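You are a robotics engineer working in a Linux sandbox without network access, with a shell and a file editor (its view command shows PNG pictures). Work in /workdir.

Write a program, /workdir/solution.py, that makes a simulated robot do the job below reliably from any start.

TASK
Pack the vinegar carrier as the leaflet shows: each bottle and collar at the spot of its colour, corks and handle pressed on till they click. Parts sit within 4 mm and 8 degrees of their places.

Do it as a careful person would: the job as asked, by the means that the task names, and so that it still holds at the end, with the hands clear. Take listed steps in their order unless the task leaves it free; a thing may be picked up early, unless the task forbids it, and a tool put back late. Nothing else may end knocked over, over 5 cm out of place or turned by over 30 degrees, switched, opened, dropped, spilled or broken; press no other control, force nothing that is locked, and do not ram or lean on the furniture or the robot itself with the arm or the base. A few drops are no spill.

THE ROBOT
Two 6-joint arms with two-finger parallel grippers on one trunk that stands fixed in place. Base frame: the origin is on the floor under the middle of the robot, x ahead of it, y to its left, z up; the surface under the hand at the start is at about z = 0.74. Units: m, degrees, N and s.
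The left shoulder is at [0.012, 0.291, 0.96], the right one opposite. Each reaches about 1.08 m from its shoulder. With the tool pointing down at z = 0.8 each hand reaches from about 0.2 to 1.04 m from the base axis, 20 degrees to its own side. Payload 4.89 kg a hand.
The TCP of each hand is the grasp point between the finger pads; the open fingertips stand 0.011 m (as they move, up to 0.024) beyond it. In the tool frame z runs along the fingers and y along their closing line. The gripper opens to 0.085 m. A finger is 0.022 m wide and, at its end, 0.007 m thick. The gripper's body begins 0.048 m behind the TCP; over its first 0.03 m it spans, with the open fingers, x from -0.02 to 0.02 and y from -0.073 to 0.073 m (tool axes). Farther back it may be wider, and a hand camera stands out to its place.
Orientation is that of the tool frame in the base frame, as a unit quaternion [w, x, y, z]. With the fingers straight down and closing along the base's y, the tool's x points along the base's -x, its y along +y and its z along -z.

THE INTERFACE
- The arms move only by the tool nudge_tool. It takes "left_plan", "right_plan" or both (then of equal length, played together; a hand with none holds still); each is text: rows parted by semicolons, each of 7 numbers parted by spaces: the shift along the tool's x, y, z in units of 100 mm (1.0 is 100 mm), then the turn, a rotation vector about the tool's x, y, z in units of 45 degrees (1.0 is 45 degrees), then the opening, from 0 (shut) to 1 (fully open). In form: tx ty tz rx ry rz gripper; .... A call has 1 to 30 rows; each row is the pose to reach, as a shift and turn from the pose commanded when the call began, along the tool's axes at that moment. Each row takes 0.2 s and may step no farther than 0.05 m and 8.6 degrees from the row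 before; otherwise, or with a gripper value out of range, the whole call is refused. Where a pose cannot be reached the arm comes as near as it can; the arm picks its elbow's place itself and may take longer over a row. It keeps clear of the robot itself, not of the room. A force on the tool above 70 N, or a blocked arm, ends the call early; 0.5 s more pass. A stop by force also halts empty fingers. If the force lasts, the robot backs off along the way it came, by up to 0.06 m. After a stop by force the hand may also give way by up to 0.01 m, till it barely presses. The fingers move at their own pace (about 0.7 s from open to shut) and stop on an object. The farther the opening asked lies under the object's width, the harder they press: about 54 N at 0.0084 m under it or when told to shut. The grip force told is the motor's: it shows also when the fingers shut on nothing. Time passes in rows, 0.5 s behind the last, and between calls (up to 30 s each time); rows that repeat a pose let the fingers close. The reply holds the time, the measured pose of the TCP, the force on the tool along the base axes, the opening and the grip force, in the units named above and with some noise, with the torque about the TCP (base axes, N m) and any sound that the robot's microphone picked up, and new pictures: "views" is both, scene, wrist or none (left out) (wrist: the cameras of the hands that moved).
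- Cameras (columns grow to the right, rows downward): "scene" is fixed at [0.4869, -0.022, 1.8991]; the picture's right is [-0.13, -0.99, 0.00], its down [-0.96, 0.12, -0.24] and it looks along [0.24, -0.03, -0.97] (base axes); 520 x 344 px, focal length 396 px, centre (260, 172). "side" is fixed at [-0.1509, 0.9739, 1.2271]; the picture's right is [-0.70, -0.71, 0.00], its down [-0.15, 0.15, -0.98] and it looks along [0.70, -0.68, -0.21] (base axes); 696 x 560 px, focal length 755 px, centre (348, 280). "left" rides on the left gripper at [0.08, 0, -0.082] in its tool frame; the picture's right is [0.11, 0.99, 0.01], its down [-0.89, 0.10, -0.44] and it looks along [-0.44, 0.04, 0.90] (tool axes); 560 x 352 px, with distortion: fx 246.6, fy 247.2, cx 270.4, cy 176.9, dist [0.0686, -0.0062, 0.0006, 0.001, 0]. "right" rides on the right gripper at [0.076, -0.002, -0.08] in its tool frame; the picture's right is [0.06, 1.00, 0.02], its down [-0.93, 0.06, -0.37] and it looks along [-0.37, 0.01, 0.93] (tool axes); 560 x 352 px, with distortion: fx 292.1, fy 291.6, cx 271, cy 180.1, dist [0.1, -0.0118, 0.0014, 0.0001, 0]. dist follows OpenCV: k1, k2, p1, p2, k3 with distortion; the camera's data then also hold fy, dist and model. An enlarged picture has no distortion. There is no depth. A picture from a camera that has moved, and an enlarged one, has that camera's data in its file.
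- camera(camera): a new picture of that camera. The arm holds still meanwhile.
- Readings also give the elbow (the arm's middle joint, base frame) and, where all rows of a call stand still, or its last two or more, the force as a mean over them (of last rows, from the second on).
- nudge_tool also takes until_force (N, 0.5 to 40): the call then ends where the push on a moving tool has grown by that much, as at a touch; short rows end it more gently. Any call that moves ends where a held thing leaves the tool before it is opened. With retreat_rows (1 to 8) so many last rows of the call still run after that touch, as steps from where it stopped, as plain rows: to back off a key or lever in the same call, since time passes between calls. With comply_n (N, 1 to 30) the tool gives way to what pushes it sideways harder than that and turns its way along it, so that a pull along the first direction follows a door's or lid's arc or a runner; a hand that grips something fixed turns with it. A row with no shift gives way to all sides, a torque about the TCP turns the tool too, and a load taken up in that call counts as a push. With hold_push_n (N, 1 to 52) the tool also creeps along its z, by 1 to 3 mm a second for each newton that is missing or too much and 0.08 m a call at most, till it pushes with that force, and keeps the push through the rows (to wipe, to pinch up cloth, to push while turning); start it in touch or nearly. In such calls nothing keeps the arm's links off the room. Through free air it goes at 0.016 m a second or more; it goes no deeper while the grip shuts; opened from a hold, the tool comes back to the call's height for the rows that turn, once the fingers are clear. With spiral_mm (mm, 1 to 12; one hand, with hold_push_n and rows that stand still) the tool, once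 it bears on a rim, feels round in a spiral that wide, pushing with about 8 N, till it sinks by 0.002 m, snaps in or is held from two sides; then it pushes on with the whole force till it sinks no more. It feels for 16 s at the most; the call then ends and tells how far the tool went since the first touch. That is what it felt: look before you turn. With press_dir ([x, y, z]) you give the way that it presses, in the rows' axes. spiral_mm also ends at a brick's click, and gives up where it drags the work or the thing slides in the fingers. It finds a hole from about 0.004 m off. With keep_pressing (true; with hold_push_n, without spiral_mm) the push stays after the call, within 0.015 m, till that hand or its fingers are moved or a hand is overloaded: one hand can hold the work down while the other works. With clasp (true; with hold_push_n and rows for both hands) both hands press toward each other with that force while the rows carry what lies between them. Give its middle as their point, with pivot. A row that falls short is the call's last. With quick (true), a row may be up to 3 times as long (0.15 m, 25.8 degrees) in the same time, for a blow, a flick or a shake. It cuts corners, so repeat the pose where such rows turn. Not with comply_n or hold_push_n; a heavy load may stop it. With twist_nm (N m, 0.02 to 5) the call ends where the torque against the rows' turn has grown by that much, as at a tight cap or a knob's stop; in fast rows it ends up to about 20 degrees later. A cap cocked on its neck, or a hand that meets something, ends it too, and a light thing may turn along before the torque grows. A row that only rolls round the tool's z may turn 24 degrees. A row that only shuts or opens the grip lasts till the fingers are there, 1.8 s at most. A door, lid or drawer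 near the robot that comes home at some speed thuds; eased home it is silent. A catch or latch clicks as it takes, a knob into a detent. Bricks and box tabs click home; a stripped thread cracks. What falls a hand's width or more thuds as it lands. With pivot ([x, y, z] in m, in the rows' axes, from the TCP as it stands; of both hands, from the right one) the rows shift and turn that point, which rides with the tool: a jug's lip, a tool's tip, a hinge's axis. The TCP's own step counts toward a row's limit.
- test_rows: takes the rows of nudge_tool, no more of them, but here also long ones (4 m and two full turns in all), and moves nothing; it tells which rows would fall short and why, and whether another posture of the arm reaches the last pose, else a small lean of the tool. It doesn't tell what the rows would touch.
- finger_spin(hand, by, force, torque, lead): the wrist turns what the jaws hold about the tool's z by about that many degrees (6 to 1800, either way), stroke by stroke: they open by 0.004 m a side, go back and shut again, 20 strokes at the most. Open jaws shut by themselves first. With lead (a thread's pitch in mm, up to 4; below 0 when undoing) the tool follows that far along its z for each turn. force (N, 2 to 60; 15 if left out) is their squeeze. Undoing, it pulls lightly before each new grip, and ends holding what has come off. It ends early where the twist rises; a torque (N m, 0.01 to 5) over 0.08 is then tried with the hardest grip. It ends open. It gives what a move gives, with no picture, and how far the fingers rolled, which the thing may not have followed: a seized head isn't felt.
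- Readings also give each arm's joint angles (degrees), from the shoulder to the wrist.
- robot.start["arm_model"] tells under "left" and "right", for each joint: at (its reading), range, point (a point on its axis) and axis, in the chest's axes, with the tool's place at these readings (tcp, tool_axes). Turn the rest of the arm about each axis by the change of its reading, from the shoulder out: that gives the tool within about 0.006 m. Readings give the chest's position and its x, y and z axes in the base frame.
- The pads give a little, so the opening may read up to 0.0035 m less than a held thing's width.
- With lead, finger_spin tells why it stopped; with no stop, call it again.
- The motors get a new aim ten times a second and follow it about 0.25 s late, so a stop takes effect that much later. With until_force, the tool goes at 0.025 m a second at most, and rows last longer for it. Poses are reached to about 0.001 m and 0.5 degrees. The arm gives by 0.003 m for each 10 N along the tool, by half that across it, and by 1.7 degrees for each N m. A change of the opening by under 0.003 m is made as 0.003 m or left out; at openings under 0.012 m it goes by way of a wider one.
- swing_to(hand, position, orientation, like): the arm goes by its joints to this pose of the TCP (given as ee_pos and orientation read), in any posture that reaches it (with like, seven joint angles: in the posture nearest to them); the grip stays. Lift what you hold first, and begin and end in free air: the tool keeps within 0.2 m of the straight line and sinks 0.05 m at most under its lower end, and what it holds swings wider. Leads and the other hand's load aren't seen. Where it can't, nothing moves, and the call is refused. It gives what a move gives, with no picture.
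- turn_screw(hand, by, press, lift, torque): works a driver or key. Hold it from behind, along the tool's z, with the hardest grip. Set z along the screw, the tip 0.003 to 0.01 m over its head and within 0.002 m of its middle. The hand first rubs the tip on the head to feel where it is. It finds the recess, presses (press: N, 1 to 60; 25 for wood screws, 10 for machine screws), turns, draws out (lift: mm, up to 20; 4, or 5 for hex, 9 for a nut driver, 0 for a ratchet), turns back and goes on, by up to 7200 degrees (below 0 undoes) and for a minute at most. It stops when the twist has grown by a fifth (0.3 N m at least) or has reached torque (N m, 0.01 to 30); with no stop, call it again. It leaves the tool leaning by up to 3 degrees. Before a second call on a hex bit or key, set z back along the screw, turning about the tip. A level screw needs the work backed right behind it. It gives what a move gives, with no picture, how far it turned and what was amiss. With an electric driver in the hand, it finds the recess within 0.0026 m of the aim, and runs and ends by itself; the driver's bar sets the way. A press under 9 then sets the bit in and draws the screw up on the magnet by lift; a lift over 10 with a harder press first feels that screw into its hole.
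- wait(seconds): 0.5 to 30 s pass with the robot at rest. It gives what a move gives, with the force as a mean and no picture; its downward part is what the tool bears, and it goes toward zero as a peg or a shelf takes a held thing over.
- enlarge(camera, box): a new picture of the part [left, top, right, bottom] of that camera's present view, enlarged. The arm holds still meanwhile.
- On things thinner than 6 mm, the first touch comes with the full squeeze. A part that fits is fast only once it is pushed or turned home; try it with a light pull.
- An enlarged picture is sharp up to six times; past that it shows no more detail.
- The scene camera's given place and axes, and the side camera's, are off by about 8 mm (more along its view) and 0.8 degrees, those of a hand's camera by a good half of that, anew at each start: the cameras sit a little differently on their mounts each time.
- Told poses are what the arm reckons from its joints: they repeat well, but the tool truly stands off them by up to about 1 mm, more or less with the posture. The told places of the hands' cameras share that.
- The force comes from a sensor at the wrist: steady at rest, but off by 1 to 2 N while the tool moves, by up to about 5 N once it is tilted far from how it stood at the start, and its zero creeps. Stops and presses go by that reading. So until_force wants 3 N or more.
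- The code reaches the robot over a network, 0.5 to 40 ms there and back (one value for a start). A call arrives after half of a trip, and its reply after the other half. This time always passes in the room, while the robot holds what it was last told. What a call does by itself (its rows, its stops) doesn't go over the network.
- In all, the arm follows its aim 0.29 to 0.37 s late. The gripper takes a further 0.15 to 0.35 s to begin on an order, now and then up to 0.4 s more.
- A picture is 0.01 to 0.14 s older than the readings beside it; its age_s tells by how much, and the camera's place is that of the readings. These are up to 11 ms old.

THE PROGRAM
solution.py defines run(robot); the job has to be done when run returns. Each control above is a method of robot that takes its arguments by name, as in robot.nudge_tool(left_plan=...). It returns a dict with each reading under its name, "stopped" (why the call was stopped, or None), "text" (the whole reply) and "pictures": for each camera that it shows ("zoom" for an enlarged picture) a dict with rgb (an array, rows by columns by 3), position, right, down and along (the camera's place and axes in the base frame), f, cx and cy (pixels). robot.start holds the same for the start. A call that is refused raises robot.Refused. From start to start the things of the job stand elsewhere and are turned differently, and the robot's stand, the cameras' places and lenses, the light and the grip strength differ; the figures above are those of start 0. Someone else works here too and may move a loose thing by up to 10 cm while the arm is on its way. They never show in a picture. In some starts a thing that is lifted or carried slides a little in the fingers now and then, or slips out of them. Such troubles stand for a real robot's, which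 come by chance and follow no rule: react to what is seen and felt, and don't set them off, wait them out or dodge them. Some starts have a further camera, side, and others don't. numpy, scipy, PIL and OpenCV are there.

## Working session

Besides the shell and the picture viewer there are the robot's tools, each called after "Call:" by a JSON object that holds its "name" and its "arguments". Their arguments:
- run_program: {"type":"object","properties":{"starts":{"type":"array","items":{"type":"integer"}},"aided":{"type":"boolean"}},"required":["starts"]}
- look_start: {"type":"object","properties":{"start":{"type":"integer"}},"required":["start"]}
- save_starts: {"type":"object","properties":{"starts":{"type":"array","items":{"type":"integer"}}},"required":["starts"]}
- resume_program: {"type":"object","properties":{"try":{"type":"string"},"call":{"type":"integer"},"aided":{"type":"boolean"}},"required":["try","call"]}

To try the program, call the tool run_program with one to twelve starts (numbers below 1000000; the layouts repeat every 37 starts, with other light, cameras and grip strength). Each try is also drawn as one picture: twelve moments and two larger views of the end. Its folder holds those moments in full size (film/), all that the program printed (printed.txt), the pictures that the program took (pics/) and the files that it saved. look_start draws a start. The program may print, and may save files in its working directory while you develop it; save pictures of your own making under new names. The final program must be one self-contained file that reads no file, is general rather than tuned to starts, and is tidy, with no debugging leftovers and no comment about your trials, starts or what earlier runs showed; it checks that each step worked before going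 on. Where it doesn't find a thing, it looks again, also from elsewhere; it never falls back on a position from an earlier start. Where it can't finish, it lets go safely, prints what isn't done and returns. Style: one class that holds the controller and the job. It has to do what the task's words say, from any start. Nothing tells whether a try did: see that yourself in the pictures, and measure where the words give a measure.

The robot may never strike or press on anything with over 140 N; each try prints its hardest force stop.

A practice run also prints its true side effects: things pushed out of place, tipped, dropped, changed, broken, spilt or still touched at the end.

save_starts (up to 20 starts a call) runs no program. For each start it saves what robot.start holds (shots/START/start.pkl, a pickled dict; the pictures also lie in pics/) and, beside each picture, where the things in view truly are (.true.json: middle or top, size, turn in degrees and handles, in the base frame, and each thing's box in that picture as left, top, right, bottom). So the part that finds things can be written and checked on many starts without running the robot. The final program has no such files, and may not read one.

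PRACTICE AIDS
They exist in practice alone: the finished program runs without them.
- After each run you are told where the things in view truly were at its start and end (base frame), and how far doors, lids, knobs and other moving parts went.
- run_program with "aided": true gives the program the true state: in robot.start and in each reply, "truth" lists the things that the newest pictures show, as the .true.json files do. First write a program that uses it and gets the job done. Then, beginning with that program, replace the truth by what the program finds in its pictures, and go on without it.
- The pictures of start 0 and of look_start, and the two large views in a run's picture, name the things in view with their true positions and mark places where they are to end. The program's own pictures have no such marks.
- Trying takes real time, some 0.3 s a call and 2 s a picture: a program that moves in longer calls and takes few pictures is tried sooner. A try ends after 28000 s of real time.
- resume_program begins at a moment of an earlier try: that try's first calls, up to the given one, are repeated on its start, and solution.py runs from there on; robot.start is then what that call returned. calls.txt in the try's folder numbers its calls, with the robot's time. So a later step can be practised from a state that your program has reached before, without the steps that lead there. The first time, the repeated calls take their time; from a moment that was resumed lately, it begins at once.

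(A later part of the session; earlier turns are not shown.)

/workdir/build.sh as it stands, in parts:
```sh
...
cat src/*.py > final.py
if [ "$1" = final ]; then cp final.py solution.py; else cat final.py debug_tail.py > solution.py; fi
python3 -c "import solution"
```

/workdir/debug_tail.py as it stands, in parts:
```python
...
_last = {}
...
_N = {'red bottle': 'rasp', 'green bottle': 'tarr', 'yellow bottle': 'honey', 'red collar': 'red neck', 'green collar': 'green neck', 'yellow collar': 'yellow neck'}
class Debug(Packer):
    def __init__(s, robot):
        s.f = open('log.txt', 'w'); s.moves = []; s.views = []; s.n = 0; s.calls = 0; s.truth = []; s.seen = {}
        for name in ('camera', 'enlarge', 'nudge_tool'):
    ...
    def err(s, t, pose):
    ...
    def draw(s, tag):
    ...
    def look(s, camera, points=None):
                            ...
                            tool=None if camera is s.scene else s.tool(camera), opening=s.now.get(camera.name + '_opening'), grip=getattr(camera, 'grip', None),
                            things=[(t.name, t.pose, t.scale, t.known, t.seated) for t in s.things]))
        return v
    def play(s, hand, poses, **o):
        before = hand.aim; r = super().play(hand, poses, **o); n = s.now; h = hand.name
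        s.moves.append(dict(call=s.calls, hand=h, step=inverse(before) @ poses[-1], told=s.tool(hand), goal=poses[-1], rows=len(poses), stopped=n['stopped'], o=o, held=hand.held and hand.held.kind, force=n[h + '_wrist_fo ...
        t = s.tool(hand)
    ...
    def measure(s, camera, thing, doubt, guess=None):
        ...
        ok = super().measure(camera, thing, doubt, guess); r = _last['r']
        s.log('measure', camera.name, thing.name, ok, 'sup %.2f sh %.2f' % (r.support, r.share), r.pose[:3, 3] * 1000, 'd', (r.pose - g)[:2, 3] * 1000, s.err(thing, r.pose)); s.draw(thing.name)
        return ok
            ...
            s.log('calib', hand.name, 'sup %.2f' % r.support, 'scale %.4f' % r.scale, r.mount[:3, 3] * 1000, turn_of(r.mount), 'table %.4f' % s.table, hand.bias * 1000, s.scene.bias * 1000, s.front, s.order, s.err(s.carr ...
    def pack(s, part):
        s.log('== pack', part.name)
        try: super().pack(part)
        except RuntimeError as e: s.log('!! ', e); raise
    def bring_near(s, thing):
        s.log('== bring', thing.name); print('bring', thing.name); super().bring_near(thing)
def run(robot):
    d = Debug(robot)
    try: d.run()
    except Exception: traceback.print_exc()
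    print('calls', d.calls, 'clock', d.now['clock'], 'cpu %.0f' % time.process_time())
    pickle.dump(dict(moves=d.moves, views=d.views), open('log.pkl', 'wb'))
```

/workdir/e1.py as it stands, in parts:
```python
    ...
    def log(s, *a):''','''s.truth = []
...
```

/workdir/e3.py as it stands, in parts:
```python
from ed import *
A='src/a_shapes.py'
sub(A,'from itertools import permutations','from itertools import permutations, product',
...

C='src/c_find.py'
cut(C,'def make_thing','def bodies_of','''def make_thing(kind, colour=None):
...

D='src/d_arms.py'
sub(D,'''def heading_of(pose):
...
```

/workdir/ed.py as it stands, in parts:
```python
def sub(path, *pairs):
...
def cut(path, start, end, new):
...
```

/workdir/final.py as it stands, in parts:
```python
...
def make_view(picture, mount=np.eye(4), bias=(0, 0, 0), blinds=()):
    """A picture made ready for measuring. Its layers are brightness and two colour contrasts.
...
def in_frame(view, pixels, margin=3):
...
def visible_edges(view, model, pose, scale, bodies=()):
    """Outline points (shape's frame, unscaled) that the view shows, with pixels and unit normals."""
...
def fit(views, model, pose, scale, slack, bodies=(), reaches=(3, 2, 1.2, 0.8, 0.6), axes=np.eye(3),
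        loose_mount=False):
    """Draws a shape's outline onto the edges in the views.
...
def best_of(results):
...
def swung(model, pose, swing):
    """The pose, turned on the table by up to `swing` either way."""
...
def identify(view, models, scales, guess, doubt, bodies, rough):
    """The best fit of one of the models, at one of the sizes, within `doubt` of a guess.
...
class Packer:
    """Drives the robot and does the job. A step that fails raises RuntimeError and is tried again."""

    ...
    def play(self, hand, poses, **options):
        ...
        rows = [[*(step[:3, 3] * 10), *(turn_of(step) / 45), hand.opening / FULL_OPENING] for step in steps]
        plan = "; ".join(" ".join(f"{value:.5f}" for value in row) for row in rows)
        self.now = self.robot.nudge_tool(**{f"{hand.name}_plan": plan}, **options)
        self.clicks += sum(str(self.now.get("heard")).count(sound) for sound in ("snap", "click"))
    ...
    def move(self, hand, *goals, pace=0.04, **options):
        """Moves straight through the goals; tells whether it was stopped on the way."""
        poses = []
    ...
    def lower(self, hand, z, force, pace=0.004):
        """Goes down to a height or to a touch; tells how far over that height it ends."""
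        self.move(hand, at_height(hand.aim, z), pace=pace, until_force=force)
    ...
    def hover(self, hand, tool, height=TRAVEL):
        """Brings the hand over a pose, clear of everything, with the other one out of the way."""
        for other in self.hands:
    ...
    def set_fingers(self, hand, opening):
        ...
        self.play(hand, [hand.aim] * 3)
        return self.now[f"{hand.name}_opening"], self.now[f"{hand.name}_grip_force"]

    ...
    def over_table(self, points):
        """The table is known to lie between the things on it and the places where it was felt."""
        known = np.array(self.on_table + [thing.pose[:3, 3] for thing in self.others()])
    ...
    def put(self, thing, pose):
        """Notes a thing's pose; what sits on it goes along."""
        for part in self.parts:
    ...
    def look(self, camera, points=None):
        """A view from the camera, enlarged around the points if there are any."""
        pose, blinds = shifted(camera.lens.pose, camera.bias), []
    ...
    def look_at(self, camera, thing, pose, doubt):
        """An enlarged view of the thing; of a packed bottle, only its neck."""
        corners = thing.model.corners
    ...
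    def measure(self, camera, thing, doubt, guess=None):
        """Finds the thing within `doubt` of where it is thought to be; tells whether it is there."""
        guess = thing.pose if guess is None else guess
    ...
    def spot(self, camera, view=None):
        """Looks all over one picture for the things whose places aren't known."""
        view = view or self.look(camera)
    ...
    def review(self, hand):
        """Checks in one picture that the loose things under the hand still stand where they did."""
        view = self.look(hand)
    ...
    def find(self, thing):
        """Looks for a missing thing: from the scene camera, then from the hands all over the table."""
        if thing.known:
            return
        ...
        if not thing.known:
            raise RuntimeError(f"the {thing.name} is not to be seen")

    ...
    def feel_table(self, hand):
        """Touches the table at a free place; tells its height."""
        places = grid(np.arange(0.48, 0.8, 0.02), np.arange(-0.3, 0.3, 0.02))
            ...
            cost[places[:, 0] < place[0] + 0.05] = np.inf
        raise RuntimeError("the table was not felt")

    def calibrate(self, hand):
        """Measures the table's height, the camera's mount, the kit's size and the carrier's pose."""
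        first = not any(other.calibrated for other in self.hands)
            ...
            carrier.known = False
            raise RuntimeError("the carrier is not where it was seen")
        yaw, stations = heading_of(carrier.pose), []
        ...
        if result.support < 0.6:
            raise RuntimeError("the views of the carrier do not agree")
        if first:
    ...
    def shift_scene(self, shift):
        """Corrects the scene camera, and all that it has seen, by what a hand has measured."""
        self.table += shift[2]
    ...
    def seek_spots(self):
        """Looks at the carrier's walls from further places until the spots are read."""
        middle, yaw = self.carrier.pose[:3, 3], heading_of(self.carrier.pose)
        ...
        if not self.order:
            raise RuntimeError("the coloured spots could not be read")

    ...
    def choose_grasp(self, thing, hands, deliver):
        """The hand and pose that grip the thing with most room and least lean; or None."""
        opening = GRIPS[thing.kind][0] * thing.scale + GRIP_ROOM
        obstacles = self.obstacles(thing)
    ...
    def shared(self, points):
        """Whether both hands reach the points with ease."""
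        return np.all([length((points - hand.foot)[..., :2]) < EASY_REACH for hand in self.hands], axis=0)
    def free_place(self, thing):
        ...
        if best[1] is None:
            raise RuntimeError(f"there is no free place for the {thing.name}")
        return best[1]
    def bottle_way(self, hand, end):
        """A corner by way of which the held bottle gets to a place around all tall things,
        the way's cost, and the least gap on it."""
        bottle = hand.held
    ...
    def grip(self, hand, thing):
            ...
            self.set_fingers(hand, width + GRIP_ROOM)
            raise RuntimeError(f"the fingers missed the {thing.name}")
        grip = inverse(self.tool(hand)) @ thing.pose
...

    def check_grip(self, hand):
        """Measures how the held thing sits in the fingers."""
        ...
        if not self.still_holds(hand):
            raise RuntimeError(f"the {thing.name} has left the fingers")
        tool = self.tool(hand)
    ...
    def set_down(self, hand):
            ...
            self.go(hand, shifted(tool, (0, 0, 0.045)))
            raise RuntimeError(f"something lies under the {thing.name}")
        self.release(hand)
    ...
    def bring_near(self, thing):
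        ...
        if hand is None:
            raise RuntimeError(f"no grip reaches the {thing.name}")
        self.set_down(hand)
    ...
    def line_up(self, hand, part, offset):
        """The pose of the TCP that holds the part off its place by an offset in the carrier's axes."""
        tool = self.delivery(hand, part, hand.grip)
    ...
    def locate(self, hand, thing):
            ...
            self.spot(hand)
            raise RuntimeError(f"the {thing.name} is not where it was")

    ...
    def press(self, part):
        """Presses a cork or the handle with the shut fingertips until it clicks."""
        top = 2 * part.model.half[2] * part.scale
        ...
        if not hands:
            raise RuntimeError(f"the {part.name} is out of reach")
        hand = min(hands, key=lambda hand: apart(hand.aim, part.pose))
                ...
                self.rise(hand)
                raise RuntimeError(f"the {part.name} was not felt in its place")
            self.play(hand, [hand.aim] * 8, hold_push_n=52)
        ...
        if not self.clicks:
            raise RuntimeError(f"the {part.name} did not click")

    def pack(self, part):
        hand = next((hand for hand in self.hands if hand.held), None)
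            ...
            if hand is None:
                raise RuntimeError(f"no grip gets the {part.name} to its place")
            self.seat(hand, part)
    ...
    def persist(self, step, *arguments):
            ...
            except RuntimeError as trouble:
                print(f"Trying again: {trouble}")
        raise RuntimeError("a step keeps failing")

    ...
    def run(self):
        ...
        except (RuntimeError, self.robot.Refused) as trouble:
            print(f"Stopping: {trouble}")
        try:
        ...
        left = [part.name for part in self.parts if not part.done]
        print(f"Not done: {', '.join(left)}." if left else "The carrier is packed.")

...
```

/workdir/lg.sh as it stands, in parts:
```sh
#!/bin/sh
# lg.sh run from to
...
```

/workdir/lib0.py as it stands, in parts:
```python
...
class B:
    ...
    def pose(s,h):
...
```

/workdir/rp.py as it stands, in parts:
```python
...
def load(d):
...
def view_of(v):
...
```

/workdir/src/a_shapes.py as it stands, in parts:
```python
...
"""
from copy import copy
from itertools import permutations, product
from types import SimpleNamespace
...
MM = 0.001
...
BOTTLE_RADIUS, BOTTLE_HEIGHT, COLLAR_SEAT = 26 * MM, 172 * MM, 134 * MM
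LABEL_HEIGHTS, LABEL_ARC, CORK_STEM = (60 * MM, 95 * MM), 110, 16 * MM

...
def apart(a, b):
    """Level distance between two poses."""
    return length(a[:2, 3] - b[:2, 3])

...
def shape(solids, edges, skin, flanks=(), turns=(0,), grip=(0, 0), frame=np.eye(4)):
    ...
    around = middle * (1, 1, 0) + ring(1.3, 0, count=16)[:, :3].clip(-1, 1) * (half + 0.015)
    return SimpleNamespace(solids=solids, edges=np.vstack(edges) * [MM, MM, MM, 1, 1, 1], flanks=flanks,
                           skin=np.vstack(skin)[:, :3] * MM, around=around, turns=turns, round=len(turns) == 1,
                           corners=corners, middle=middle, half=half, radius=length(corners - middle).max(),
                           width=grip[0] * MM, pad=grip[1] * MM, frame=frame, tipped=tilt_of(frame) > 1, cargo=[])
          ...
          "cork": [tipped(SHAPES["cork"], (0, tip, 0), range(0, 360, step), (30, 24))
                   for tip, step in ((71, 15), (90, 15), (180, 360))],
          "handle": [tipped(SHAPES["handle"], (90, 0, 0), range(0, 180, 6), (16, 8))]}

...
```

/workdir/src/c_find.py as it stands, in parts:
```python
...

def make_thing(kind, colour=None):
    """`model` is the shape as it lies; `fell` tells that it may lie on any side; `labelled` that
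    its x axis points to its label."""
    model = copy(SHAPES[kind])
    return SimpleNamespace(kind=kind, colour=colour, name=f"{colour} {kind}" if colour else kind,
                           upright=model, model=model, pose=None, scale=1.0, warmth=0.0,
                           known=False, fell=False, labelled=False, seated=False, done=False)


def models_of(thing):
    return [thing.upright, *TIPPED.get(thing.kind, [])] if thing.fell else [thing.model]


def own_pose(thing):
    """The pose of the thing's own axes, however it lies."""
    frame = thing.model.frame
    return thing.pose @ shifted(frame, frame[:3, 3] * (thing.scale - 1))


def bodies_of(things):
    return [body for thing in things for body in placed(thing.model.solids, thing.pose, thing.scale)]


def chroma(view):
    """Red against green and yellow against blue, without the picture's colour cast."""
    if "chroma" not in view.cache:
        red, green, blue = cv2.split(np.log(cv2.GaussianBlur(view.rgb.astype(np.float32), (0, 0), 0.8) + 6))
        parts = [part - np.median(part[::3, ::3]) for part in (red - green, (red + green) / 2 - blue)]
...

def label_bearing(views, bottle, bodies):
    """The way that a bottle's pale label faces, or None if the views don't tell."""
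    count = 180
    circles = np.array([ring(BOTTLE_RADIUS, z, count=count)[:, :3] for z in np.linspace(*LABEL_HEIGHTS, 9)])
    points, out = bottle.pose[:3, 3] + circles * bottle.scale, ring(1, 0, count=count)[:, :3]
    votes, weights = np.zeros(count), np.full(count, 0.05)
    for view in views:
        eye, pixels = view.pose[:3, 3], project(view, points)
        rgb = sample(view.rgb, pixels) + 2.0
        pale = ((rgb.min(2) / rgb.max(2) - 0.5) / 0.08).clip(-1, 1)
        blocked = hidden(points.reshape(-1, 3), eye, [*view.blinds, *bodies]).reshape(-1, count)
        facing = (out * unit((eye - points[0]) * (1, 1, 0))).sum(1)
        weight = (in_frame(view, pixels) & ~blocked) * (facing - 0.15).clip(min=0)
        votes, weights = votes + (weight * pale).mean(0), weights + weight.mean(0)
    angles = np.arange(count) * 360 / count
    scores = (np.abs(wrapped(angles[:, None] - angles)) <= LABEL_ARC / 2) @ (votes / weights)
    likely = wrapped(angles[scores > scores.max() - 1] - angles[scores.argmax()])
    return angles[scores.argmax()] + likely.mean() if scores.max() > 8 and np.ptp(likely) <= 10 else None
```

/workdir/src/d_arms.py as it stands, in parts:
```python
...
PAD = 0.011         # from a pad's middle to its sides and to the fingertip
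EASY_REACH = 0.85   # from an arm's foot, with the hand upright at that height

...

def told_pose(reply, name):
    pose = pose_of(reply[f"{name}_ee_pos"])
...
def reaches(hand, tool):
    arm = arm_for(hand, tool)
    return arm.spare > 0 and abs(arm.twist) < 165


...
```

```bash
cd /workdir && grep -n "== pack" runs/011_start3/log.txt; ./lg.sh 011_start3 205 270; for s in 3 4 5 6 7 8; do grep -c snap runs/011_start$s/log.txt; grep calib runs/011_start$s/log.txt | tail -1 | cut -c1-220; done
```

```text
40: 45  69.1 == pack red bottle
58: 63  95.1 == pack yellow bottle
77: 82 125.3 == pack green bottle
95:100 150.1 == pack red collar
117:122 176.8 == pack green collar
140:145 205.7 == pack yellow collar
162:167 233.1 == pack cork
190:195 263.2 == pack cork
220:225 298.9 == pack cork
249:254 330.5 == pack handle
205 r 6 [523.1 -218.2 782. ] F [-0.5 -0.9 -0.1] op 48.0/47.8 g 0 uf6} 
206 r 3 [523.1 -218.2 782.2] F [-0.6 -0.8 0.1] op 31.2/0.0 g 90 
207 r 7 [522. -218.3 1045.2] F [-0.2 -0.2 -0.4] op 31.2/0.0 g 91 
208 r 8 [562.8 77.3 1045.8] F [-0.7 -0.5 -0.6] op 31.2/0.0 g 91 
209 grip cork sup 0.79 sh 1.00 [-0.5 0.1 23.1] d [-0.1 0.1 0.4] [-0.1 0.6 0. ] err [1.3 0.4 -0.3] tilt 0
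210 M right green bottle True sup 0.94 sh 0.93 [563.6 78.8 753.2] d [-0. 0.1] err [0.6 -0.2 0.3] tilt 0
211 r 1 [562.2 78.6 1008.1] F [-0.4 -0.6 0.0] op 31.2/0.0 g 90 
212 M right green bottle True sup 0.95 sh 0.87 [563.6 79. 753.2] d [0. 0.2] err [0.6 0. 0.3] tilt 0
213 grip cork sup 0.72 sh 1.00 [-0.6 0.4 23.5] d [-0.2 0.3 0.4] [-0. 0.3 -0. ] err [0.9 0.1 -0.4] tilt 1
214 r 4 [561.8 78.8 977.8] F [-0.2 -0.2 -0.5] op 31.2/0.0 g 90 
215 r 10 [562.9 79. 967. ] F [1.1 -0.2 -0.4] op 31.2/0.0 g 90 uf4} 
216 r 5 [562.9 79. 957. ] F [0.7 -0.2 5.3] op 31.2/0.0 g 91 uf10} 
217 r 3 [563. 78.9 957.3] F [-0.5 -0.4 -0.3] op 48.0/47.8 g 0 
218 r 3 [562.3 78.2 1043.2] F [-0.4 -0.1 -0.2] op 48.0/47.8 g 0 
219 M right cork True sup 0.96 sh 0.96 [563.8 78.8 918.5] d [0.2 -0.2] err [0.8 -0.2 -0.6] tilt 0
220 r 1 [563.5 78.7 1043.9] F [0.0 -0.1 -0.4] op 0.0/0.0 g 73 
221 r 2 [562.8 78.8 983. ] F [-0.4 -0.3 0.0] op 0.0/0.0 g 73 
222 r 5 [563.2 79.4 972.7] F [-0.8 -0.7 0.9] op 0.0/0.0 g 72 uf5} row 5 : touch 
223 r 8 [564.5 79.8 971.4] F [-5.7 -5.1 53.1] op 0.0/0.0 g 80 {'hold_push_n': 52} snap 
224 r 1 [564. 79.5 971.5] F [-1.5 -0.8 29.6] op 0.0/0.0 g 80 
225 r 2 [563.5 79.3 1030. ] F [-0.1 -0.5 -0.1] op 0.0/0.0 g 72 
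225 == pack cork
226 r 1 [563.4 79.3 1044.8] F [-0.5 -0.4 -0.5] op 48.0/47.8 g 0 
227 r 6 [672.5 -93.9 1044.6] F [-0.9 -0.1 -0.3] op 48.0/47.8 g 0 
228 M right cork True sup 0.92 sh 1.00 [672.8 -93.9 744.7] d [0.2 -0.1] err [0.8 0.1 0.5] tilt 0
230 r 1 [672.5 -93.7 1044.5] F [-0.9 0.0 -0.8] op 48.0/47.8 g 0 
231 r 6 [673.4 -93.7 823.1] F [-0.8 -0.8 -0.3] op 48.0/47.8 g 0 
232 M right cork True sup 0.89 sh 1.00 [673.1 -94.1 744.7] d [0.3 -0.2] err [1.1 -0.1 0.5] tilt 0
233 r 1 [673.7 -93.5 803.6] F [-0.5 -0.5 -0.3] op 48.0/47.8 g 0 
234 r 6 [673.9 -94.1 782.1] F [-0.6 0.1 -0.3] op 48.0/47.8 g 0 uf6} 
235 r 3 [673.9 -94.2 782.3] F [-0.5 -0.3 -0.1] op 31.2/0.0 g 91 
236 r 7 [672.3 -94.2 1045.1] F [-0.6 -0.6 -1.0] op 31.2/0.0 g 91 
237 r 5 [629. 93.4 1044.9] F [-0.7 -0.5 -0.1] op 31.2/0.0 g 90 
238 grip cork sup 0.71 sh 1.00 [0.9 0.2 22.9] d [0.2 0.2 0.2] [-0.1 1.6 -0. ] err [0.2 0.4 1. ] tilt 0
239 M right yellow bottle True sup 0.94 sh 0.92 [628.6 92.9 753.2] d [-0.5 0.3] err [-0.4 -0.1 0.3] tilt 0
240 r 1 [628.2 92.6 1008.4] F [-0.3 -0.4 0.1] op 31.2/0.0 g 90 
241 M right yellow bottle True sup 0.94 sh 0.87 [629. 92.6 753.2] d [0.5 -0.2] err [0. -0.4 0.3] tilt 0
242 grip cork sup 0.75 sh 1.00 [0.5 -0. 23.3] d [-0.4 -0.2 0.3] [-0.1 0.2 0. ] err [0.3 -0.4 0.1] tilt 1
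243 r 4 [628. 92.6 977.5] F [-0.3 0.3 0.0] op 31.2/0.0 g 91 
244 r 10 [629.1 92.4 966.4] F [-0.7 -0.6 -0.6] op 31.2/0.0 g 91 uf4} 
245 r 5 [629.4 92.8 957.4] F [-0.3 -0.6 7.8] op 31.2/0.0 g 91 uf10} 
246 r 3 [629.4 92.8 957.6] F [0.2 -0.3 0.4] op 48.4/47.8 g 0 
247 r 3 [628.5 92. 1042.6] F [-0.2 -0.2 -0.4] op 48.4/47.8 g 0 
248 M right cork True sup 0.86 sh 0.96 [629.8 92.6 918.5] d [0.8 -0.1] err [0.8 -0.4 -0.6] tilt 0
249 r 1 [628.8 92.1 1043. ] F [0.0 -0.6 -0.7] op 0.0/0.0 g 72 
250 r 2 [629.1 92.2 983.1] F [-0.2 -0.2 0.1] op 0.0/0.0 g 72 
251 r 5 [629.3 92.2 972.6] F [-0.2 -0.3 0.4] op 0.0/0.0 g 81 uf5} row 5 : touch 
252 r 8 [629.5 93.4 971.2] F [-3.1 -3.5 52.4] op 0.0/0.0 g 80 {'hold_push_n': 52} snap 
253 r 1 [629.5 93. 971.4] F [-1.9 -1.5 30.2] op 0.0/0.0 g 80 
254 r 2 [629.7 93.2 1029.4] F [0.0 -0.1 -0.6] op 0.0/0.0 g 72 
254 == pack handle
255 r 1 [629.6 93.4 1044.8] F [-0.2 -0.4 -0.6] op 41.3/41.4 g 0 
256 r 8 [807.5 -156. 1043.6] F [0.1 0.4 -0.6] op 41.3/41.4 g 0 
257 M right handle True sup 1.00 sh 1.00 [817.5 -123.1 744.7] d [-0.2 -0.9] err [0.5 -0.1 0.2] tilt 0 yaw 0.2
259 r 1 [807.6 -157.2 1043.7] F [-0.3 -0.1 -0.6] op 41.3/41.4 g 0 
260 r 6 [807.4 -156.5 810. ] F [0.2 -0.2 -0.1] op 41.3/41.4 g 0 
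261 ** moved oak handle [801. -89. 753.] by 38 tilt 0
261 M right handle False sup 0.34 sh 0.72 [813.3 -125.3 744.7] d [-4.2 -2.2] err [12.3 -36.3 0.2] tilt 0 yaw -0.9
262 r 6 [807.4 -157. 1043.6] F [-0.2 -0.1 -0.5] op 41.3/41.4 g 0 
263 r 1 [807.1 -156.9 1044.1] F [-0.6 -0.7 -0.2] op 41.3/41.4 g 0 
264 ** moved oak handle [788. -62. 753.] by 30 tilt 0
264 M right handle False sup 0.25 sh 1.00 [816.7 -101.6 744.7] d [-0.8 21.5] err [28.7 -39.6 0.2] tilt 0 yaw -0.3
266 M right handle True sup 0.86 sh 1.00 [787.8 -61.8 744.7] d [0.1 -0.1] err [-0.2 0.2 0.2] tilt 0 yaw -0.3
267 r 2 [777.3 -95.2 1044.3] F [-0.1 -0.6 0.2] op 41.3/41.4 g 0 
268 r 6 [778.3 -94.9 811. ] F [-0.5 -0.5 -0.3] op 41.3/41.4 g 0 
269 M right handle True sup 1.00 sh 0.72 [787.8 -61.3 744.7] d [0.1 0.6] err [-0.2 0.7 0.2] tilt 0 yaw -0.3
270 r 1 [777.8 -93.8 791.6] F [0.1 -0.2 -0.1] op 41.3/41.4 g 0 
4
 45  69.1 calib right sup 0.88 scale 1.0600 [ 2.1 -2.5  0.1] [0.2 0.2 0.1] table 0.7447 [0.  0.  0.1] [  0.3 -18.    4.7] -1 ('red', 'green', 'yellow') err [-0.3  0.6  0.8] tilt 0 yaw -0.1
4
 45  67.5 calib right sup 0.90 scale 0.9699 [ 2.7  1.6 12. ] [ 0.2 -0.1  0.3] table 0.7439 [0. 0. 0.] [ 1.1 -2.3  3.9] 1 ('yellow', 'green', 'red') err [-0.5 -0.7  0.1] tilt 0 yaw -0.2
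4
 62  93.6 calib right sup 0.84 scale 0.9773 [ 1.5 -2.4  7.1] [-0.2  0.1  0.3] table 0.7547 [0.  0.  4.3] [ 0.2 -1.4 14.7] -1 ('red', 'green', 'yellow') err [ 0.4 -0.9  4.7] tilt 0 yaw 0.1
4
 45  69.9 calib right sup 0.90 scale 1.0488 [-4.   2.3  4.8] [0.3 0.4 0.2] table 0.7341 [ 0.   0.  -0.4] [ 0.4  4.2 -5.9] 1 ('yellow', 'green', 'red') err [ 0.3  0.5 -0. ] tilt 0 yaw -0.1
4
 60  90.4 calib right sup 0.86 scale 1.0673 [-0.8  4.9 -1.9] [ 0.  -0.2  0.6] table 0.7368 [ 0.   0.  -0.4] [-0.1  7.  -3.2] -1 ('red', 'green', 'yellow') err [ 0.2 -0.1  0.7] tilt 0 yaw 0.4
4
 60  91.4 calib right sup 0.91 scale 1.0684 [-0.8 -0.1 -1.1] [-0.1 -0.2 -0.3] table 0.7333 [ 0.   0.  -0.2] [-5.9 -2.2 -6.7] 1 ('yellow', 'green', 'red') err [-0.4  0.1  0.4] tilt 0 yaw 0.0
```

```bash
cd /workdir && ./lg.sh 011_start3 271 300; cat > t9.py <<'E'
from rp import *
for d in runs('011'):
    D=load(d)
    l=[l for l in D['L'] if 'calib' in l][-1]
    m=re.search(r'\] (-?1) \(',l)
    if not m: print(d,'none'); continue
    c=int(l.split()[0]); v=[v for v in D['views'] if v['call']>c][0]
    v0=[v for v in D['views'] if v['call']<=c][-1]
    x=[x for x in v0['truth'] if 'carrier' in x['name']][0]
    print(d[-7:], round(wrapped(heading_of(v['things'][1][1])+90*int(m[1])-x['yaw'])), end='; ')
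E
python3 t9.py
```

```text
271 r 5 [777.9 -94.1 771.7] F [-0.3 -0.5 -0.4] op 41.3/41.4 g 0 uf6} 
272 r 3 [777.9 -94.1 771.7] F [-0.2 -0.8 -0.2] op 25.2/0.0 g 91 
273 r 7 [777.9 -94.2 1044.2] F [-0.2 -0.7 -1.5] op 25.2/0.0 g 91 
274 r 8 [522.6 -31.7 1044.3] F [-0.2 -0.7 -0.4] op 25.2/0.0 g 91 
275 grip handle sup 0.85 sh 0.56 [-34.1 0.1 18.9] d [0.1 0.1 0.3] [0. 0.3 0. ] err [1. 0.4 0.4] tilt 0 yaw -0.2
276 M right carrier True sup 0.84 sh 0.75 [565.5 80.1 744.7] d [0.9 0.7] err [0.5 0.1 0.8] tilt 0 yaw -0.1
277 r 6 [531.9 73.5 1045. ] F [-0.4 -0.7 -1.1] op 25.2/0.0 g 91 
278 r 4 [532.4 73.4 1009.8] F [-0.6 -0.5 -0.4] op 25.2/0.0 g 90 
279 r 10 [532. 73.2 998.9] F [-0.1 -0.6 -0.1] op 25.2/0.0 g 90 uf4} 
280 r 5 [532.7 73. 989.8] F [-0.8 -0.1 8.3] op 25.2/0.0 g 91 uf10} 
281 r 3 [532.6 73. 989.9] F [0.0 -0.1 0.2] op 42.0/41.4 g 0 
282 r 2 [532.2 73.1 1043. ] F [0.4 -0.5 -0.6] op 42.0/41.4 g 0 
283 M right handle True sup 0.79 sh 0.98 [565.5 79.8 961.5] d [-0. -0.4] err [0.5 -0.2 -1. ] tilt 0 yaw -0.4
284 r 1 [565.3 80. 1043.5] F [-0.2 -0.2 -0.4] op 0.0/0.0 g 72 
285 r 1 [565.7 80.6 1013. ] F [0.2 0.2 0.2] op 0.0/0.0 g 73 
286 r 5 [565.4 80.2 1003.6] F [0.1 -0.5 0.3] op 0.0/0.0 g 81 uf5} row 5 : touch 
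287 r 8 [565.4 80.1 1001.9] F [-5.2 -5.5 50.8] op 0.0/0.0 g 81 {'hold_push_n': 52} snap 
288 r 1 [565.5 80.1 1002. ] F [-3.0 -3.2 29.7] op 0.0/0.0 g 81 
289 r 2 [565.4 80.1 1030. ] F [-0.2 -0.5 -0.3] op 0.0/0.0 g 72 
290 r 1 [565.7 80.1 1044.7] F [-0.3 -0.3 -0.9] op 0.0/0.0 g 72 
291 r 15 [321.7 -419.9 1120.1] F [-0.2 -0.3 -0.7] op 0.0/0.0 g 73 
_start1 -90; _start2 -90; _start3 -90; _start4 -90; _start5 -90; _start6 -90; _start7 -90; _start8 -90; _start9 -91; start10 -89; start11 -90; start12 -90; 
```

```bash
cd /workdir && cat > t8.py <<'E'
from rp import *
ims=[]
for name,key in(('red','rasp'),('green','tarr'),('yellow','honey')):
  col=[]
  for d in runs('011'):
    D=load(d)
    for l in D['L']:
        m=re.search(r'^ *(\d+).*measure (left|right) %s bottle True sup (\S+) sh (\S+) \[([^]]*)\]'%name,l)
        if m:
            v=D['V'][int(m[1])]; p=np.array(m[5].split(),float)*MM; s=v['things'][1][2]
            x=[x for x in v['truth'] if key in x['name']][0]; w=view_of(v); P=pose_of(p,(0,0,bearing(w.pose[:3,3]-p)+180))
            pts=apply(P,np.array([ring(.026,z*.002,count=360)[100:260,:3] for z in range(15,58)])*s)
            im=cv2.resize(sample(w.rgb,project(w,pts))[::-1].copy(),None,fx=2,fy=1.5)
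            a=(x['yaw']-90-heading_of(P))%360
            for e in (-55,55): cv2.circle(im,(int(2*((a+e)%360-100)),60),2,(0,255,255),-1)
            col.append(im); break
  ims.append(np.vstack(col))
cv2.imwrite('v/a.png',np.hstack(ims)[...,::-1])
E
python3 t8.py
```

```text
(no output)
```

View /workdir/v/a.png

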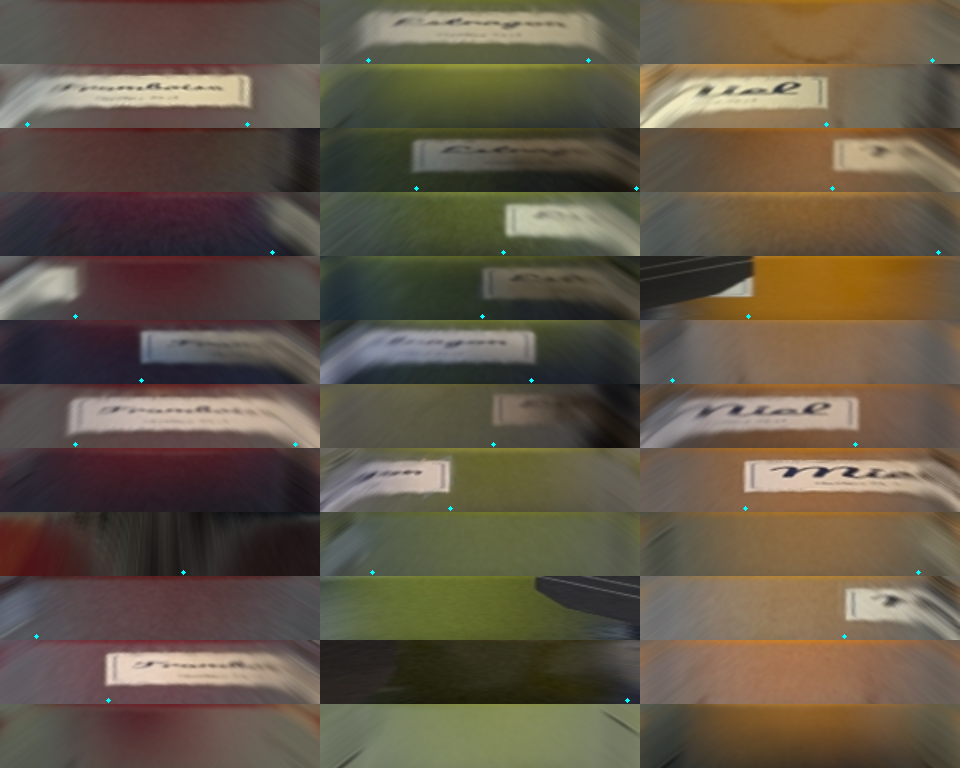

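```bash
cd /workdir && cat > e6.py <<'E'
from ed import *
cut('src/c_find.py','def label_bearing',None,'''def label_bearing(views, bottle, bodies):
    """The way that a bottle's label faces, or None if the views don't tell.
    The label is paler than the glass under and over it."""
    count, (low, high) = 180, LABEL_HEIGHTS
    heights = np.r_[low - np.arange(6, 16, 3) * MM, high + np.arange(4, 12, 2) * MM, np.linspace(low, high, 14)[1:-1]]
    circles = np.array([ring(LABEL_RADIUS, z, count=count)[:, :3] for z in heights])
    points, out = bottle.pose[:3, 3] + circles * bottle.scale, ring(1, 0, count=count)[:, :3]
    votes, weights = np.zeros(count), np.full(count, 0.02)
    for view in views:
        eye, pixels = view.pose[:3, 3], project(view, points)
        light = np.log(sample(view.rgb, pixels).min(2) + 6.0)
        contrast = np.percentile(light[8:], 60, axis=0) - np.maximum(light[:4].mean(0), light[4:8].mean(0))
        blocked = hidden(points.reshape(-1, 3), eye, [*view.blinds, *bodies]).reshape(-1, count)
        facing = (out * unit((eye - points[0]) * (1, 1, 0))).sum(1)
        weight = (in_frame(view, pixels) & ~blocked).all(0) * (facing - 0.3).clip(min=0)
        votes, weights = votes + weight * (contrast / 0.14 - 1).clip(-1, 1), weights + weight
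    angles = np.arange(count) * 360 / count
    scores = (np.abs(wrapped(angles[:, None] - angles)) <= LABEL_ARC / 2) @ (votes / weights)
    likely = wrapped(angles[scores > scores.max() - 1] - angles[scores.argmax()])
    return angles[scores.argmax()] + likely.mean() if scores.max() > 8 and np.ptp(likely) <= 8 else None
''')
sub('src/a_shapes.py','LABEL_HEIGHTS, LABEL_ARC, CORK_STEM = (60 * MM, 95 * MM), 110, 16 * MM','LABEL_RADIUS, LABEL_HEIGHTS, LABEL_ARC = 26.5 * MM, (56 * MM, 98 * MM), 110\nCORK_STEM = 16 * MM')
E
python3 e6.py; cat src/[a-d]*.py > final.py; cat > t8.py <<'E'
from rp import *
out=[]
for d in runs('011'):
    D=load(d)
    for name,key in(('red','rasp'),('green','tarr'),('yellow','honey')):
      for l in D['L']:
        m=re.search(r'^ *(\d+).*measure (left|right|scene) %s bottle True sup (\S+) sh (\S+) \[([^]]*)\]'%name,l)
        if m:
            v=D['V'][int(m[1])]; p=np.array(m[5].split(),float)*MM; s=v['things'][1][2]
            if p[2]>v['table']+.004: continue
            x=[x for x in v['truth'] if key in x['name']]
            if not x: continue
            x=x[0]; w=view_of(v); T=things_of(v); t=[t for t in T if t.name==name+' bottle'][0]; t.pose=pose_of(p); t.scale=s
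            b=label_bearing([w],t,bodies_of([o for o in T if o.known and o is not t]))
            rel=wrapped(x['yaw']-90-bearing(w.pose[:3,3]-p))
            out.append((m[2]=='scene',abs(rel),None if b is None else round(wrapped(b-x['yaw']+90)*np.sign(rel))))
for sc in (0,1): print([(round(r),e) for s,r,e in sorted(out,key=lambda o:o[1]) if s==sc])
E
python3 t8.py
```

```text
[(1, -1), (1, None), (10, -3), (11, 0), (11, 0), (13, -3), (23, -3), (27, -1), (27, 0), (27, 0), (28, 0), (28, -1), (29, -1), (29, -1), (31, -1), (32, -1), (42, 1), (43, None), (45, -1), (46, -1), (46, 0), (48, None), (56, None), (56, -1), (62, None), (63, None), (67, -1), (67, -2), (68, 0), (69, 0), (69, -1), (69, 0), (70, -2), (71, -2), (71, -2), (72, 0), (77, -1), (78, -1), (81, None), (93, None), (94, None), (97, None), (100, None), (108, None), (109, None), (111, None), (111, None), (111, None), (114, None), (115, None), (117, None), (118, None), (119, None), (121, None), (121, None), (122, None), (123, None), (124, None), (129, None), (140, None), (141, None), (142, None), (143, None), (144, None), (148, None), (148, None), (148, None), (150, None), (151, None), (153, None), (155, None), (155, None), (159, None), (160, None), (162, None), (162, None), (168, None), (168, None), (171, None), (172, None)]
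[(5, -1), (8, 8), (17, 22), (19, None), (23, -4), (26, None), (28, 36), (31, 34), (32, None), (32, -8), (33, -8), (38, None), (45, None), (48, None), (49, None), (54, None), (57, None), (57, None), (61, None), (75, None), (78, None), (83, None), (84, None), (91, None), (92, None), (95, None), (97, None), (106, None), (107, None), (108, None), (122, None), (127, None), (132, None), (144, None), (156, None), (170, None), (170, None), (173, None), (178, None)]
```

```bash
cd /workdir && cat > t9.py <<'E'
from rp import *
import json
for s in range(20):
    T={}
    for f in glob.glob(f'shots/{s}/pics/*.true.json'):
        for x in json.load(open(f))['things']: T[x['name'],tuple(x['centre'])]=x
    o=[]
    for x in T.values():
        c=np.array(x['centre']); ds=[length((c-(0.06,.42*k,0))[:2]) for k in (1,-1)]; k=(1,-1)[np.argmin(ds)]
        if min(ds)>.87: o.append('%s %.2f'%(x['name'].split()[-1],min(ds))+(' rel %d'%abs(wrapped(x['yaw']-bearing(c-(0.06,.42*k,0)),180)) if 'handle' in x['name'] or 'carrier' in x['name'] else ''))
    print(s,len(T),o)
E
python3 t9.py
```

```text
0 11 ['bottle 0.96', 'collar 0.88', 'bottle 1.00', 'handle 0.90 rel 58']
1 11 ['bottle 0.89', 'bottle 0.91', 'stopper 1.01', 'handle 0.89 rel 83']
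2 11 []
3 11 []
4 11 ['collar 0.88', 'stopper 0.90', 'handle 0.88 rel 81']
5 12 ['leaflet 0.89']
6 11 []
7 11 []
8 11 ['collar 0.87', 'bottle 0.88', 'handle 0.92 rel 53']
9 11 ['carrier 0.92 rel 88', 'bottle 0.97']
10 11 ['carrier 0.87 rel 13', 'bottle 0.90', 'collar 0.90', 'stopper 0.90', 'stopper 0.89', 'handle 0.97 rel 67']
11 11 ['carrier 0.91 rel 1', 'stopper 0.92', 'handle 0.90 rel 66']
12 11 ['stopper 0.91']
13 12 ['bottle 0.89', 'stopper 0.90', 'leaflet 0.95']
14 11 ['handle 0.93 rel 60']
15 11 ['handle 0.94 rel 62']
16 11 []
17 11 ['handle 0.91 rel 55']
18 11 ['bottle 0.90', 'bottle 0.90', 'stopper 0.94', 'handle 0.88 rel 72']
19 11 ['carrier 0.87 rel 33', 'bottle 0.90', 'bottle 0.87', 'handle 0.93 rel 57']
```

```bash
cd /workdir && cat x2_tail.py | tail -40; for r in 013_start2 014_start10 015_start0 016_start0; do echo $r; cut -c1-140 runs/$r/printed.txt | head -42; done
```

```text
def run(robot):
    p = Packer(robot); h = p.hands[0]; p.park(p.hands[1])
    side = p.make_camera('side'); eye = side.lens.pose[:3,3]
    P = np.array([0.55,0.2,1.05]); b = bearing(P-eye)
    h.opening=0.046
    for k,hd in enumerate((b+90,b)):
        p.go(h, tool_pose(P, hd)); T=p.tool(h)
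        px = project(side.lens, apply(T,[(0,0,.04),(0,0,-.27)])); m=px.mean(0); hh=abs(px[0,1]-px[1,1])/2
        pic = robot.enlarge(camera='side', box=[int(m[0]-hh*.9),max(0,int(m[1]-hh)),int(m[0]+hh*.9),int(m[1]+hh)])['pictures']['zoom']
        v = make_view(pic); im=(255*(v.rgb/255)**0.55).astype(np.uint8)
        for a in range(-120,121,20):
            for z in range(-260,41,20):
                q=project(v,apply(T,np.array((a,0,z) if k==0 else (0,a,z))*MM)); cv2.circle(im,(int(q[0]),int(q[1])),2 if a%100==0 and z%100==0 else 1,(255,0,0),-1)
        cv2.imwrite('h%d.png'%k, im[...,::-1])
013_start2
-0.8 op 0.8 g 0.0 | 0.8 0.1   0.755 [0.032, 0.032]
-0.4 op 0.8 g 0.1 | 0.8 0.1   0.755 [0.032, 0.032]
0.0 op -0.1 g 0.0 | -0.1 0.1   0.755 [0.032, 0.032]
0.4 op -0.1 g 0.0 | -0.1 0.0   0.755 [0.032, 0.032]
0.8 op -0.3 g 0.0 | -0.3 0.1   0.755 [0.032, 0.032]
1.2 op -0.8 g 2.3 | -0.8 1.9   0.759 [0.032, 0.032]
1.6 op -1.2 g 3.4 | -1.2 3.4   0.758 [0.032, 0.032]
2.0 op -1.2 g 4.5 | -1.2 4.5   0.758 [0.032, 0.032]
2.4 op -1.2 g 5.2 | -1.2 5.3   0.758 [0.032, 0.032]
2.8 op -1.2 g 5.5 | -1.2 5.3   0.76 [0.032, 0.032]
3.2 op -2.0 g 10.0 | -1.6 8.1   0.758 [0.032, 0.032]
3.6 op -2.0 g 11.1 | -2.0 10.7   0.758 [0.032, 0.032]
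4.0 op -2.0 g 7.9 | -2.0 8.5   0.758 [0.032, 0.032]
4.4 op -2.0 g 9.7 | -2.0 9.6   0.759 [0.032, 0.032]
014_start10
-0.8 op 0.6 g 0.0 | 0.6 0.1   0.739 [0.032, 0.032]
-0.4 op 0.6 g 0.1 | 0.6 0.0   0.739 [0.032, 0.032]
0.0 op -0.1 g 0.0 | -0.1 0.1   0.739 [0.032, 0.032]
0.4 op -0.1 g 0.1 | -0.1 0.0   0.739 [0.032, 0.032]
0.8 op -0.1 g 0.1 | -0.1 0.1   0.739 [0.032, 0.032]
1.2 op -0.8 g 1.6 | -0.8 1.0   0.743 [0.032, 0.032]
1.6 op -1.6 g 2.4 | -1.6 1.8   0.743 [0.032, 0.032]
2.0 op -1.9 g 0.1 | -1.9 0.0 crack  0.739 [0.032, 0.032]
015_start0
Traceback (most recent call last):
  File "solution.py", line 1445, in run
    pic = robot.enlarge(camera='side', box=[int(m[0]-hh*.9),int(m[1]-hh),int(m[0]+hh*.9),int(m[1]+hh)])['pictures']['zoom']
          ~~~~~~~~~~~~~^^^^^^^^^^^^^^^^^^^^^^^^^^^^^^^^^^^^^^^^^^^^^^^^^^^^^^^^^^^^^^^^^^^^^^^^^^^^^^^^
Refused: -52 is not a number from 0 to 560
016_start0
```

```bash
cd /workdir && cat > src/e_job.py <<'E'


# ---------------------------------------------------------------- the job

GRIP_ROOM = 0.016   # how much wider than a thing the fingers open
# How each kind goes in: the height over its place at which it meets a rim, the step
# of the search there, the force that ends the way down, and how far short of home that may be.
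FITS = {"bottle": (WALL - FLOOR, 2.2 * MM, 5, 5 * MM), "collar": (BOTTLE_HEIGHT - COLLAR_SEAT, 1.1 * MM, 4, 15 * MM),
        "cork": (CORK_STEM, 1.3 * MM, 10, 6 * MM), "handle": (PEG_TOP - POST_TOP, 1.6 * MM, 10, 6 * MM)}


class Packer:
    """Drives the robot and does the job. A step that fails raises RuntimeError and is tried again."""

    def __init__(self, robot):
        self.robot, self.now = robot, robot.start
        self.troubles = (RuntimeError, robot.Refused)
        self.table = 0.74
        self.scene = self.make_camera("scene")
        self.hands = [self.make_hand("left", 1), self.make_hand("right", -1)]
        self.carrier, self.handle = make_thing("carrier"), make_thing("handle")
        self.bottles, self.collars = ([make_thing(kind, colour) for colour in COLOURS]
                                      for kind in ("bottle", "collar"))
        self.corks = [make_thing("cork") for _ in COLOURS]
        for bottle, collar, cork in zip(self.bottles, self.collars, self.corks):
            bottle.base, collar.base, cork.base = self.carrier, bottle, bottle
        self.handle.base = self.carrier
        self.parts = [*self.bottles, *self.collars, *self.corks, self.handle]
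        self.things = [make_thing("leaflet"), self.carrier, *self.bottles, self.handle, make_thing("rack"),
                       *self.collars, *self.corks]
        self.front = self.order = None
        self.on_table = [hand.aim[:3, 3] for hand in self.hands]
        self.clicks = 0

    def make_camera(self, name):
        return SimpleNamespace(name=name, lens=make_view(self.robot.start["pictures"][name]),
                               mount=np.eye(4), bias=np.zeros(3), calibrated=False)

    def make_hand(self, name, side):
        """`aim` is the commanded pose. Of a held thing, `grip` is its pose in the tool's frame and
        `seeming` how that last looked; `door` is the way out for a bottle between the posts."""
        hand = self.make_camera(name)
        hand.side, hand.foot = side, np.array([0.06, 0.42 * side, 0.96])
        hand.aim, hand.opening = told_pose(self.now, name), FULL_OPENING
        hand.rig = inverse(hand.aim) @ hand.lens.pose
        hand.rest = tool_pose((0.32, 0.04 + 0.46 * side, 1.12), 0)
        hand.held = hand.width = hand.grip = hand.seeming = hand.door = None
        return hand

    # ------------------------------------------------------------ moving

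    def tool(self, hand):
        return shifted(told_pose(self.now, hand.name), hand.bias)

    def reading(self, hand, name):
        return self.now[f"{hand.name}_{name}"]

    def play(self, hand, poses, **options):
        """One call of rows; tells whether it was stopped. The commanded pose is reckoned
        along and drawn toward the readings."""
        steps = [inverse(hand.aim) @ pose for pose in poses]
        rows = [[*(step[:3, 3] * 10), *(turn_of(step) / 45), hand.opening / FULL_OPENING] for step in steps]
        plan = "; ".join(" ".join(f"{value:.5f}" for value in row) for row in rows)
        self.now = self.robot.nudge_tool(**{f"{hand.name}_plan": plan}, **options)
        self.clicks += sum(str(self.now.get("heard")).count(sound) for sound in ("snap", "click"))
        aim, told, push = poses[-1], self.tool(hand), self.reading(hand, "wrist_force")[2]
        if push > 10:
            told = shifted(told, (0, 0, -GIVE * push))
        if self.now["stopped"] or "hold_push_n" in options:
            aim = at_height(aim, told[2, 3])
        shift, turn = told[:3, 3] - aim[:3, 3], turn_of(told @ inverse(aim))
        gain = 1 if length(shift) > 0.005 or length(turn) > 2 else 0.25
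        hand.aim = shifted(turned_in_place(aim, gain * turn), gain * shift)
        return bool(self.now["stopped"])

    def move(self, hand, *goals, pace=0.04, **options):
        """Moves straight through the goals; tells whether it was stopped on the way."""
        poses = []
        for goal in goals:
            poses += rows_to(hand, poses[-1] if poses else hand.aim, goal, pace)
        while poses:
            far_round = any(length(turn_of(inverse(hand.aim) @ pose)) > 170 for pose in poses[20:30])
            count = 20 if far_round else 30
            if self.play(hand, poses[:count], **options):
                return True
            poses = poses[count:]
        return False

    def go(self, hand, *goals, **options):
        """Moves through what should be free air."""
        if self.move(hand, *goals, **options) or length(self.reading(hand, "wrist_force")) > 25:
            raise RuntimeError(self.now["stopped"] or "the hand has met something")

    def settle(self, hand, tool):
        """Goes to a pose, then makes up for what the arm has missed it by."""
        self.go(hand, tool, pace=0.015)
        for _ in range(3):
            if apart(self.tool(hand), tool) > 0.3 * MM:
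                hand.aim = self.tool(hand)
                self.go(hand, tool)

    def descend(self, hand, tool, thing):
        """Goes down toward a thing's level; close to tall things, slowly and ready to stop."""
        if clearance(hand, tool, 0.05, self.obstacles(thing, above=0.04)) > 0.025:
            self.go(hand, tool)
        else:
            self.go(hand, tool, pace=0.01, until_force=8)

    def lower(self, hand, z, force, pace=0.004):
        """Goes down to a height or to a touch; tells how far over that height it ends."""
        self.move(hand, at_height(hand.aim, z), pace=pace, until_force=force)
        return self.tool(hand)[2, 3] - z

    def rise(self, hand, height=TRAVEL):
        if hand.aim[2, 3] < self.table + height - 0.01:
            self.go(hand, at_height(hand.aim, self.table + height))

    def park(self, hand):
        if apart(hand.aim, hand.rest) > 0.02:
            self.rise(hand)
            self.go(hand, hand.rest)

    def hover(self, hand, tool, height=TRAVEL):
        """Brings the hand over a pose, clear of everything, with the other one out of the way."""
        for other in self.hands:
            if other is not hand:
                self.park(other)
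        self.rise(hand, height)
        self.go(hand, at_height(tool, self.table + height))

    def set_fingers(self, hand, opening):
        hand.opening = float(np.clip(opening, 0, FULL_OPENING))
        self.play(hand, [hand.aim] * 3)

    # ------------------------------------------------------------ what stands where

    def bodies(self, thing=None):
        """The bodies of all things whose places are known, but for this one."""
        return bodies_of(other for other in self.things
                         if other is not thing and (self.carrier if other.seated else other).known)

    def obstacles(self, thing=None, above=-1.0):
        """Points on all things but this one, where they were last seen."""
        points = np.vstack([apply(other.pose, other.model.points * other.scale) for other in self.things
                            if other is not thing and other.pose is not None] + [[(9, 9, 9)]])
        return points[points[:, 2] > self.table + above]

    def room(self, points, thing=None, above=-1.0):
        """Level distance from each point to the nearest thing but this one."""
        return cKDTree(self.obstacles(thing, above)[:, :2]).query(points[..., :2])[0]

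    def over_table(self, points):
        """The table is known to lie between the things on it and the places where it was felt."""
        known = np.array(self.on_table + [thing.pose[:3, 3] for thing in self.things if thing.known])
        sides = ConvexHull(known[:, :2]).equations
        return (points[..., :2] @ sides[:, :2].T + sides[:, 2]).max(-1) < 0.04

    def put(self, thing, pose):
        """Notes a thing's pose; what sits on it goes along."""
        for part in self.parts:
            if part.seated and part.base is thing:
                self.put(part, pose @ inverse(thing.pose) @ part.pose)
        thing.pose, thing.known = pose, True

    def place_of(self, part):
        """The pose in which a part is to end, with the carrier's axes."""
        if part.kind == "bottle":
            seat = ((self.order.index(part.colour) - 1) * CELL_PITCH, 0, FLOOR)
        else:
            seat = (0, 0, {"collar": COLLAR_SEAT, "cork": BOTTLE_HEIGHT - CORK_STEM, "handle": POST_TOP}[part.kind])
        return pose_of(apply(part.base.pose, np.array(seat) * part.scale), (0, 0, heading_of(self.carrier.pose)))

    # ------------------------------------------------------------ looking

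    def look(self, camera, points=None):
        """A view from the camera, enlarged around the points if there are any."""
        pose, blinds = shifted(camera.lens.pose, camera.bias), []
        if camera is not self.scene:
            pose = self.tool(camera) @ camera.rig @ camera.mount
            blinds = placed(finger_bodies(self.reading(camera, "opening")), self.tool(camera))
            if camera.held:
                camera.held.pose = self.tool(camera) @ camera.grip
        if points is None:
            picture = self.robot.camera(camera=camera.name)["pictures"][camera.name]
        else:
            size = camera.lens.size
            pixels = project(camera.lens, points, pose).clip(0, size)
            half = size / 2 * np.clip(((np.ptp(pixels, axis=0) + 16) / size).max(), 0.2, 0.98)
            middle = ((pixels.min(0) + pixels.max(0)) / 2).clip(half, size - half)
            box = [int(round(value)) for value in (*(middle - half), *(middle + half))]
            picture = self.robot.enlarge(camera=camera.name, box=box)["pictures"]["zoom"]
        return make_view(picture, camera.mount, camera.bias, blinds)

    def look_at(self, camera, thing, pose, doubt):
        """An enlarged view of the thing; of a packed bottle, only its neck."""
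        corners = thing.model.corners
        if thing.kind == "bottle" and thing.done:
            corners = corners[corners[:, 2] > 0.1]
        corners = apply(pose, corners * thing.scale)
        return self.look(camera, np.vstack([corners + offset for offset in disc(doubt, doubt)]))

    def measure(self, camera, thing, doubt, guess=None):
        """Finds the thing within `doubt` of where it is thought to be; tells whether it is there."""
        guess = thing.pose if guess is None else guess
        unsized = thing.pose is None and thing.kind in ("leaflet", "rack", "carrier")
        result = identify(self.look_at(camera, thing, guess, doubt), models_of(thing),
                          np.arange(0.92, 1.09, 0.02) if unsized else [thing.scale],
                          guess, doubt, self.bodies(thing), rough=not camera.calibrated)
        if not camera.calibrated:
            there = result.support > (0.42 if camera is self.scene else 0.5)
        else:
            there = (result.support > (0.38 if apart(result.pose, guess) < 0.002 else 0.55)
                     and (result.weakest > 0.3 or thing is not self.handle))
        if not there or result.share < 0.2:
            return False
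        pose = result.pose
        if thing is self.carrier and camera.calibrated and thing.known and apart(pose, guess) < 0.0035:
            pose = shifted(pose, 0.6 * (guess - pose)[:3, 3])
        thing.model = result.model
        self.put(thing, pose)
        for other in [thing] + self.parts * (thing is self.carrier):
            other.scale = result.scale
        return True

    def spot(self, camera, view=None):
        """Looks all over one picture for the things whose places aren't known."""
        view = view or self.look(camera)
        for thing in self.things:
            if thing.known or thing.seated:
                continue
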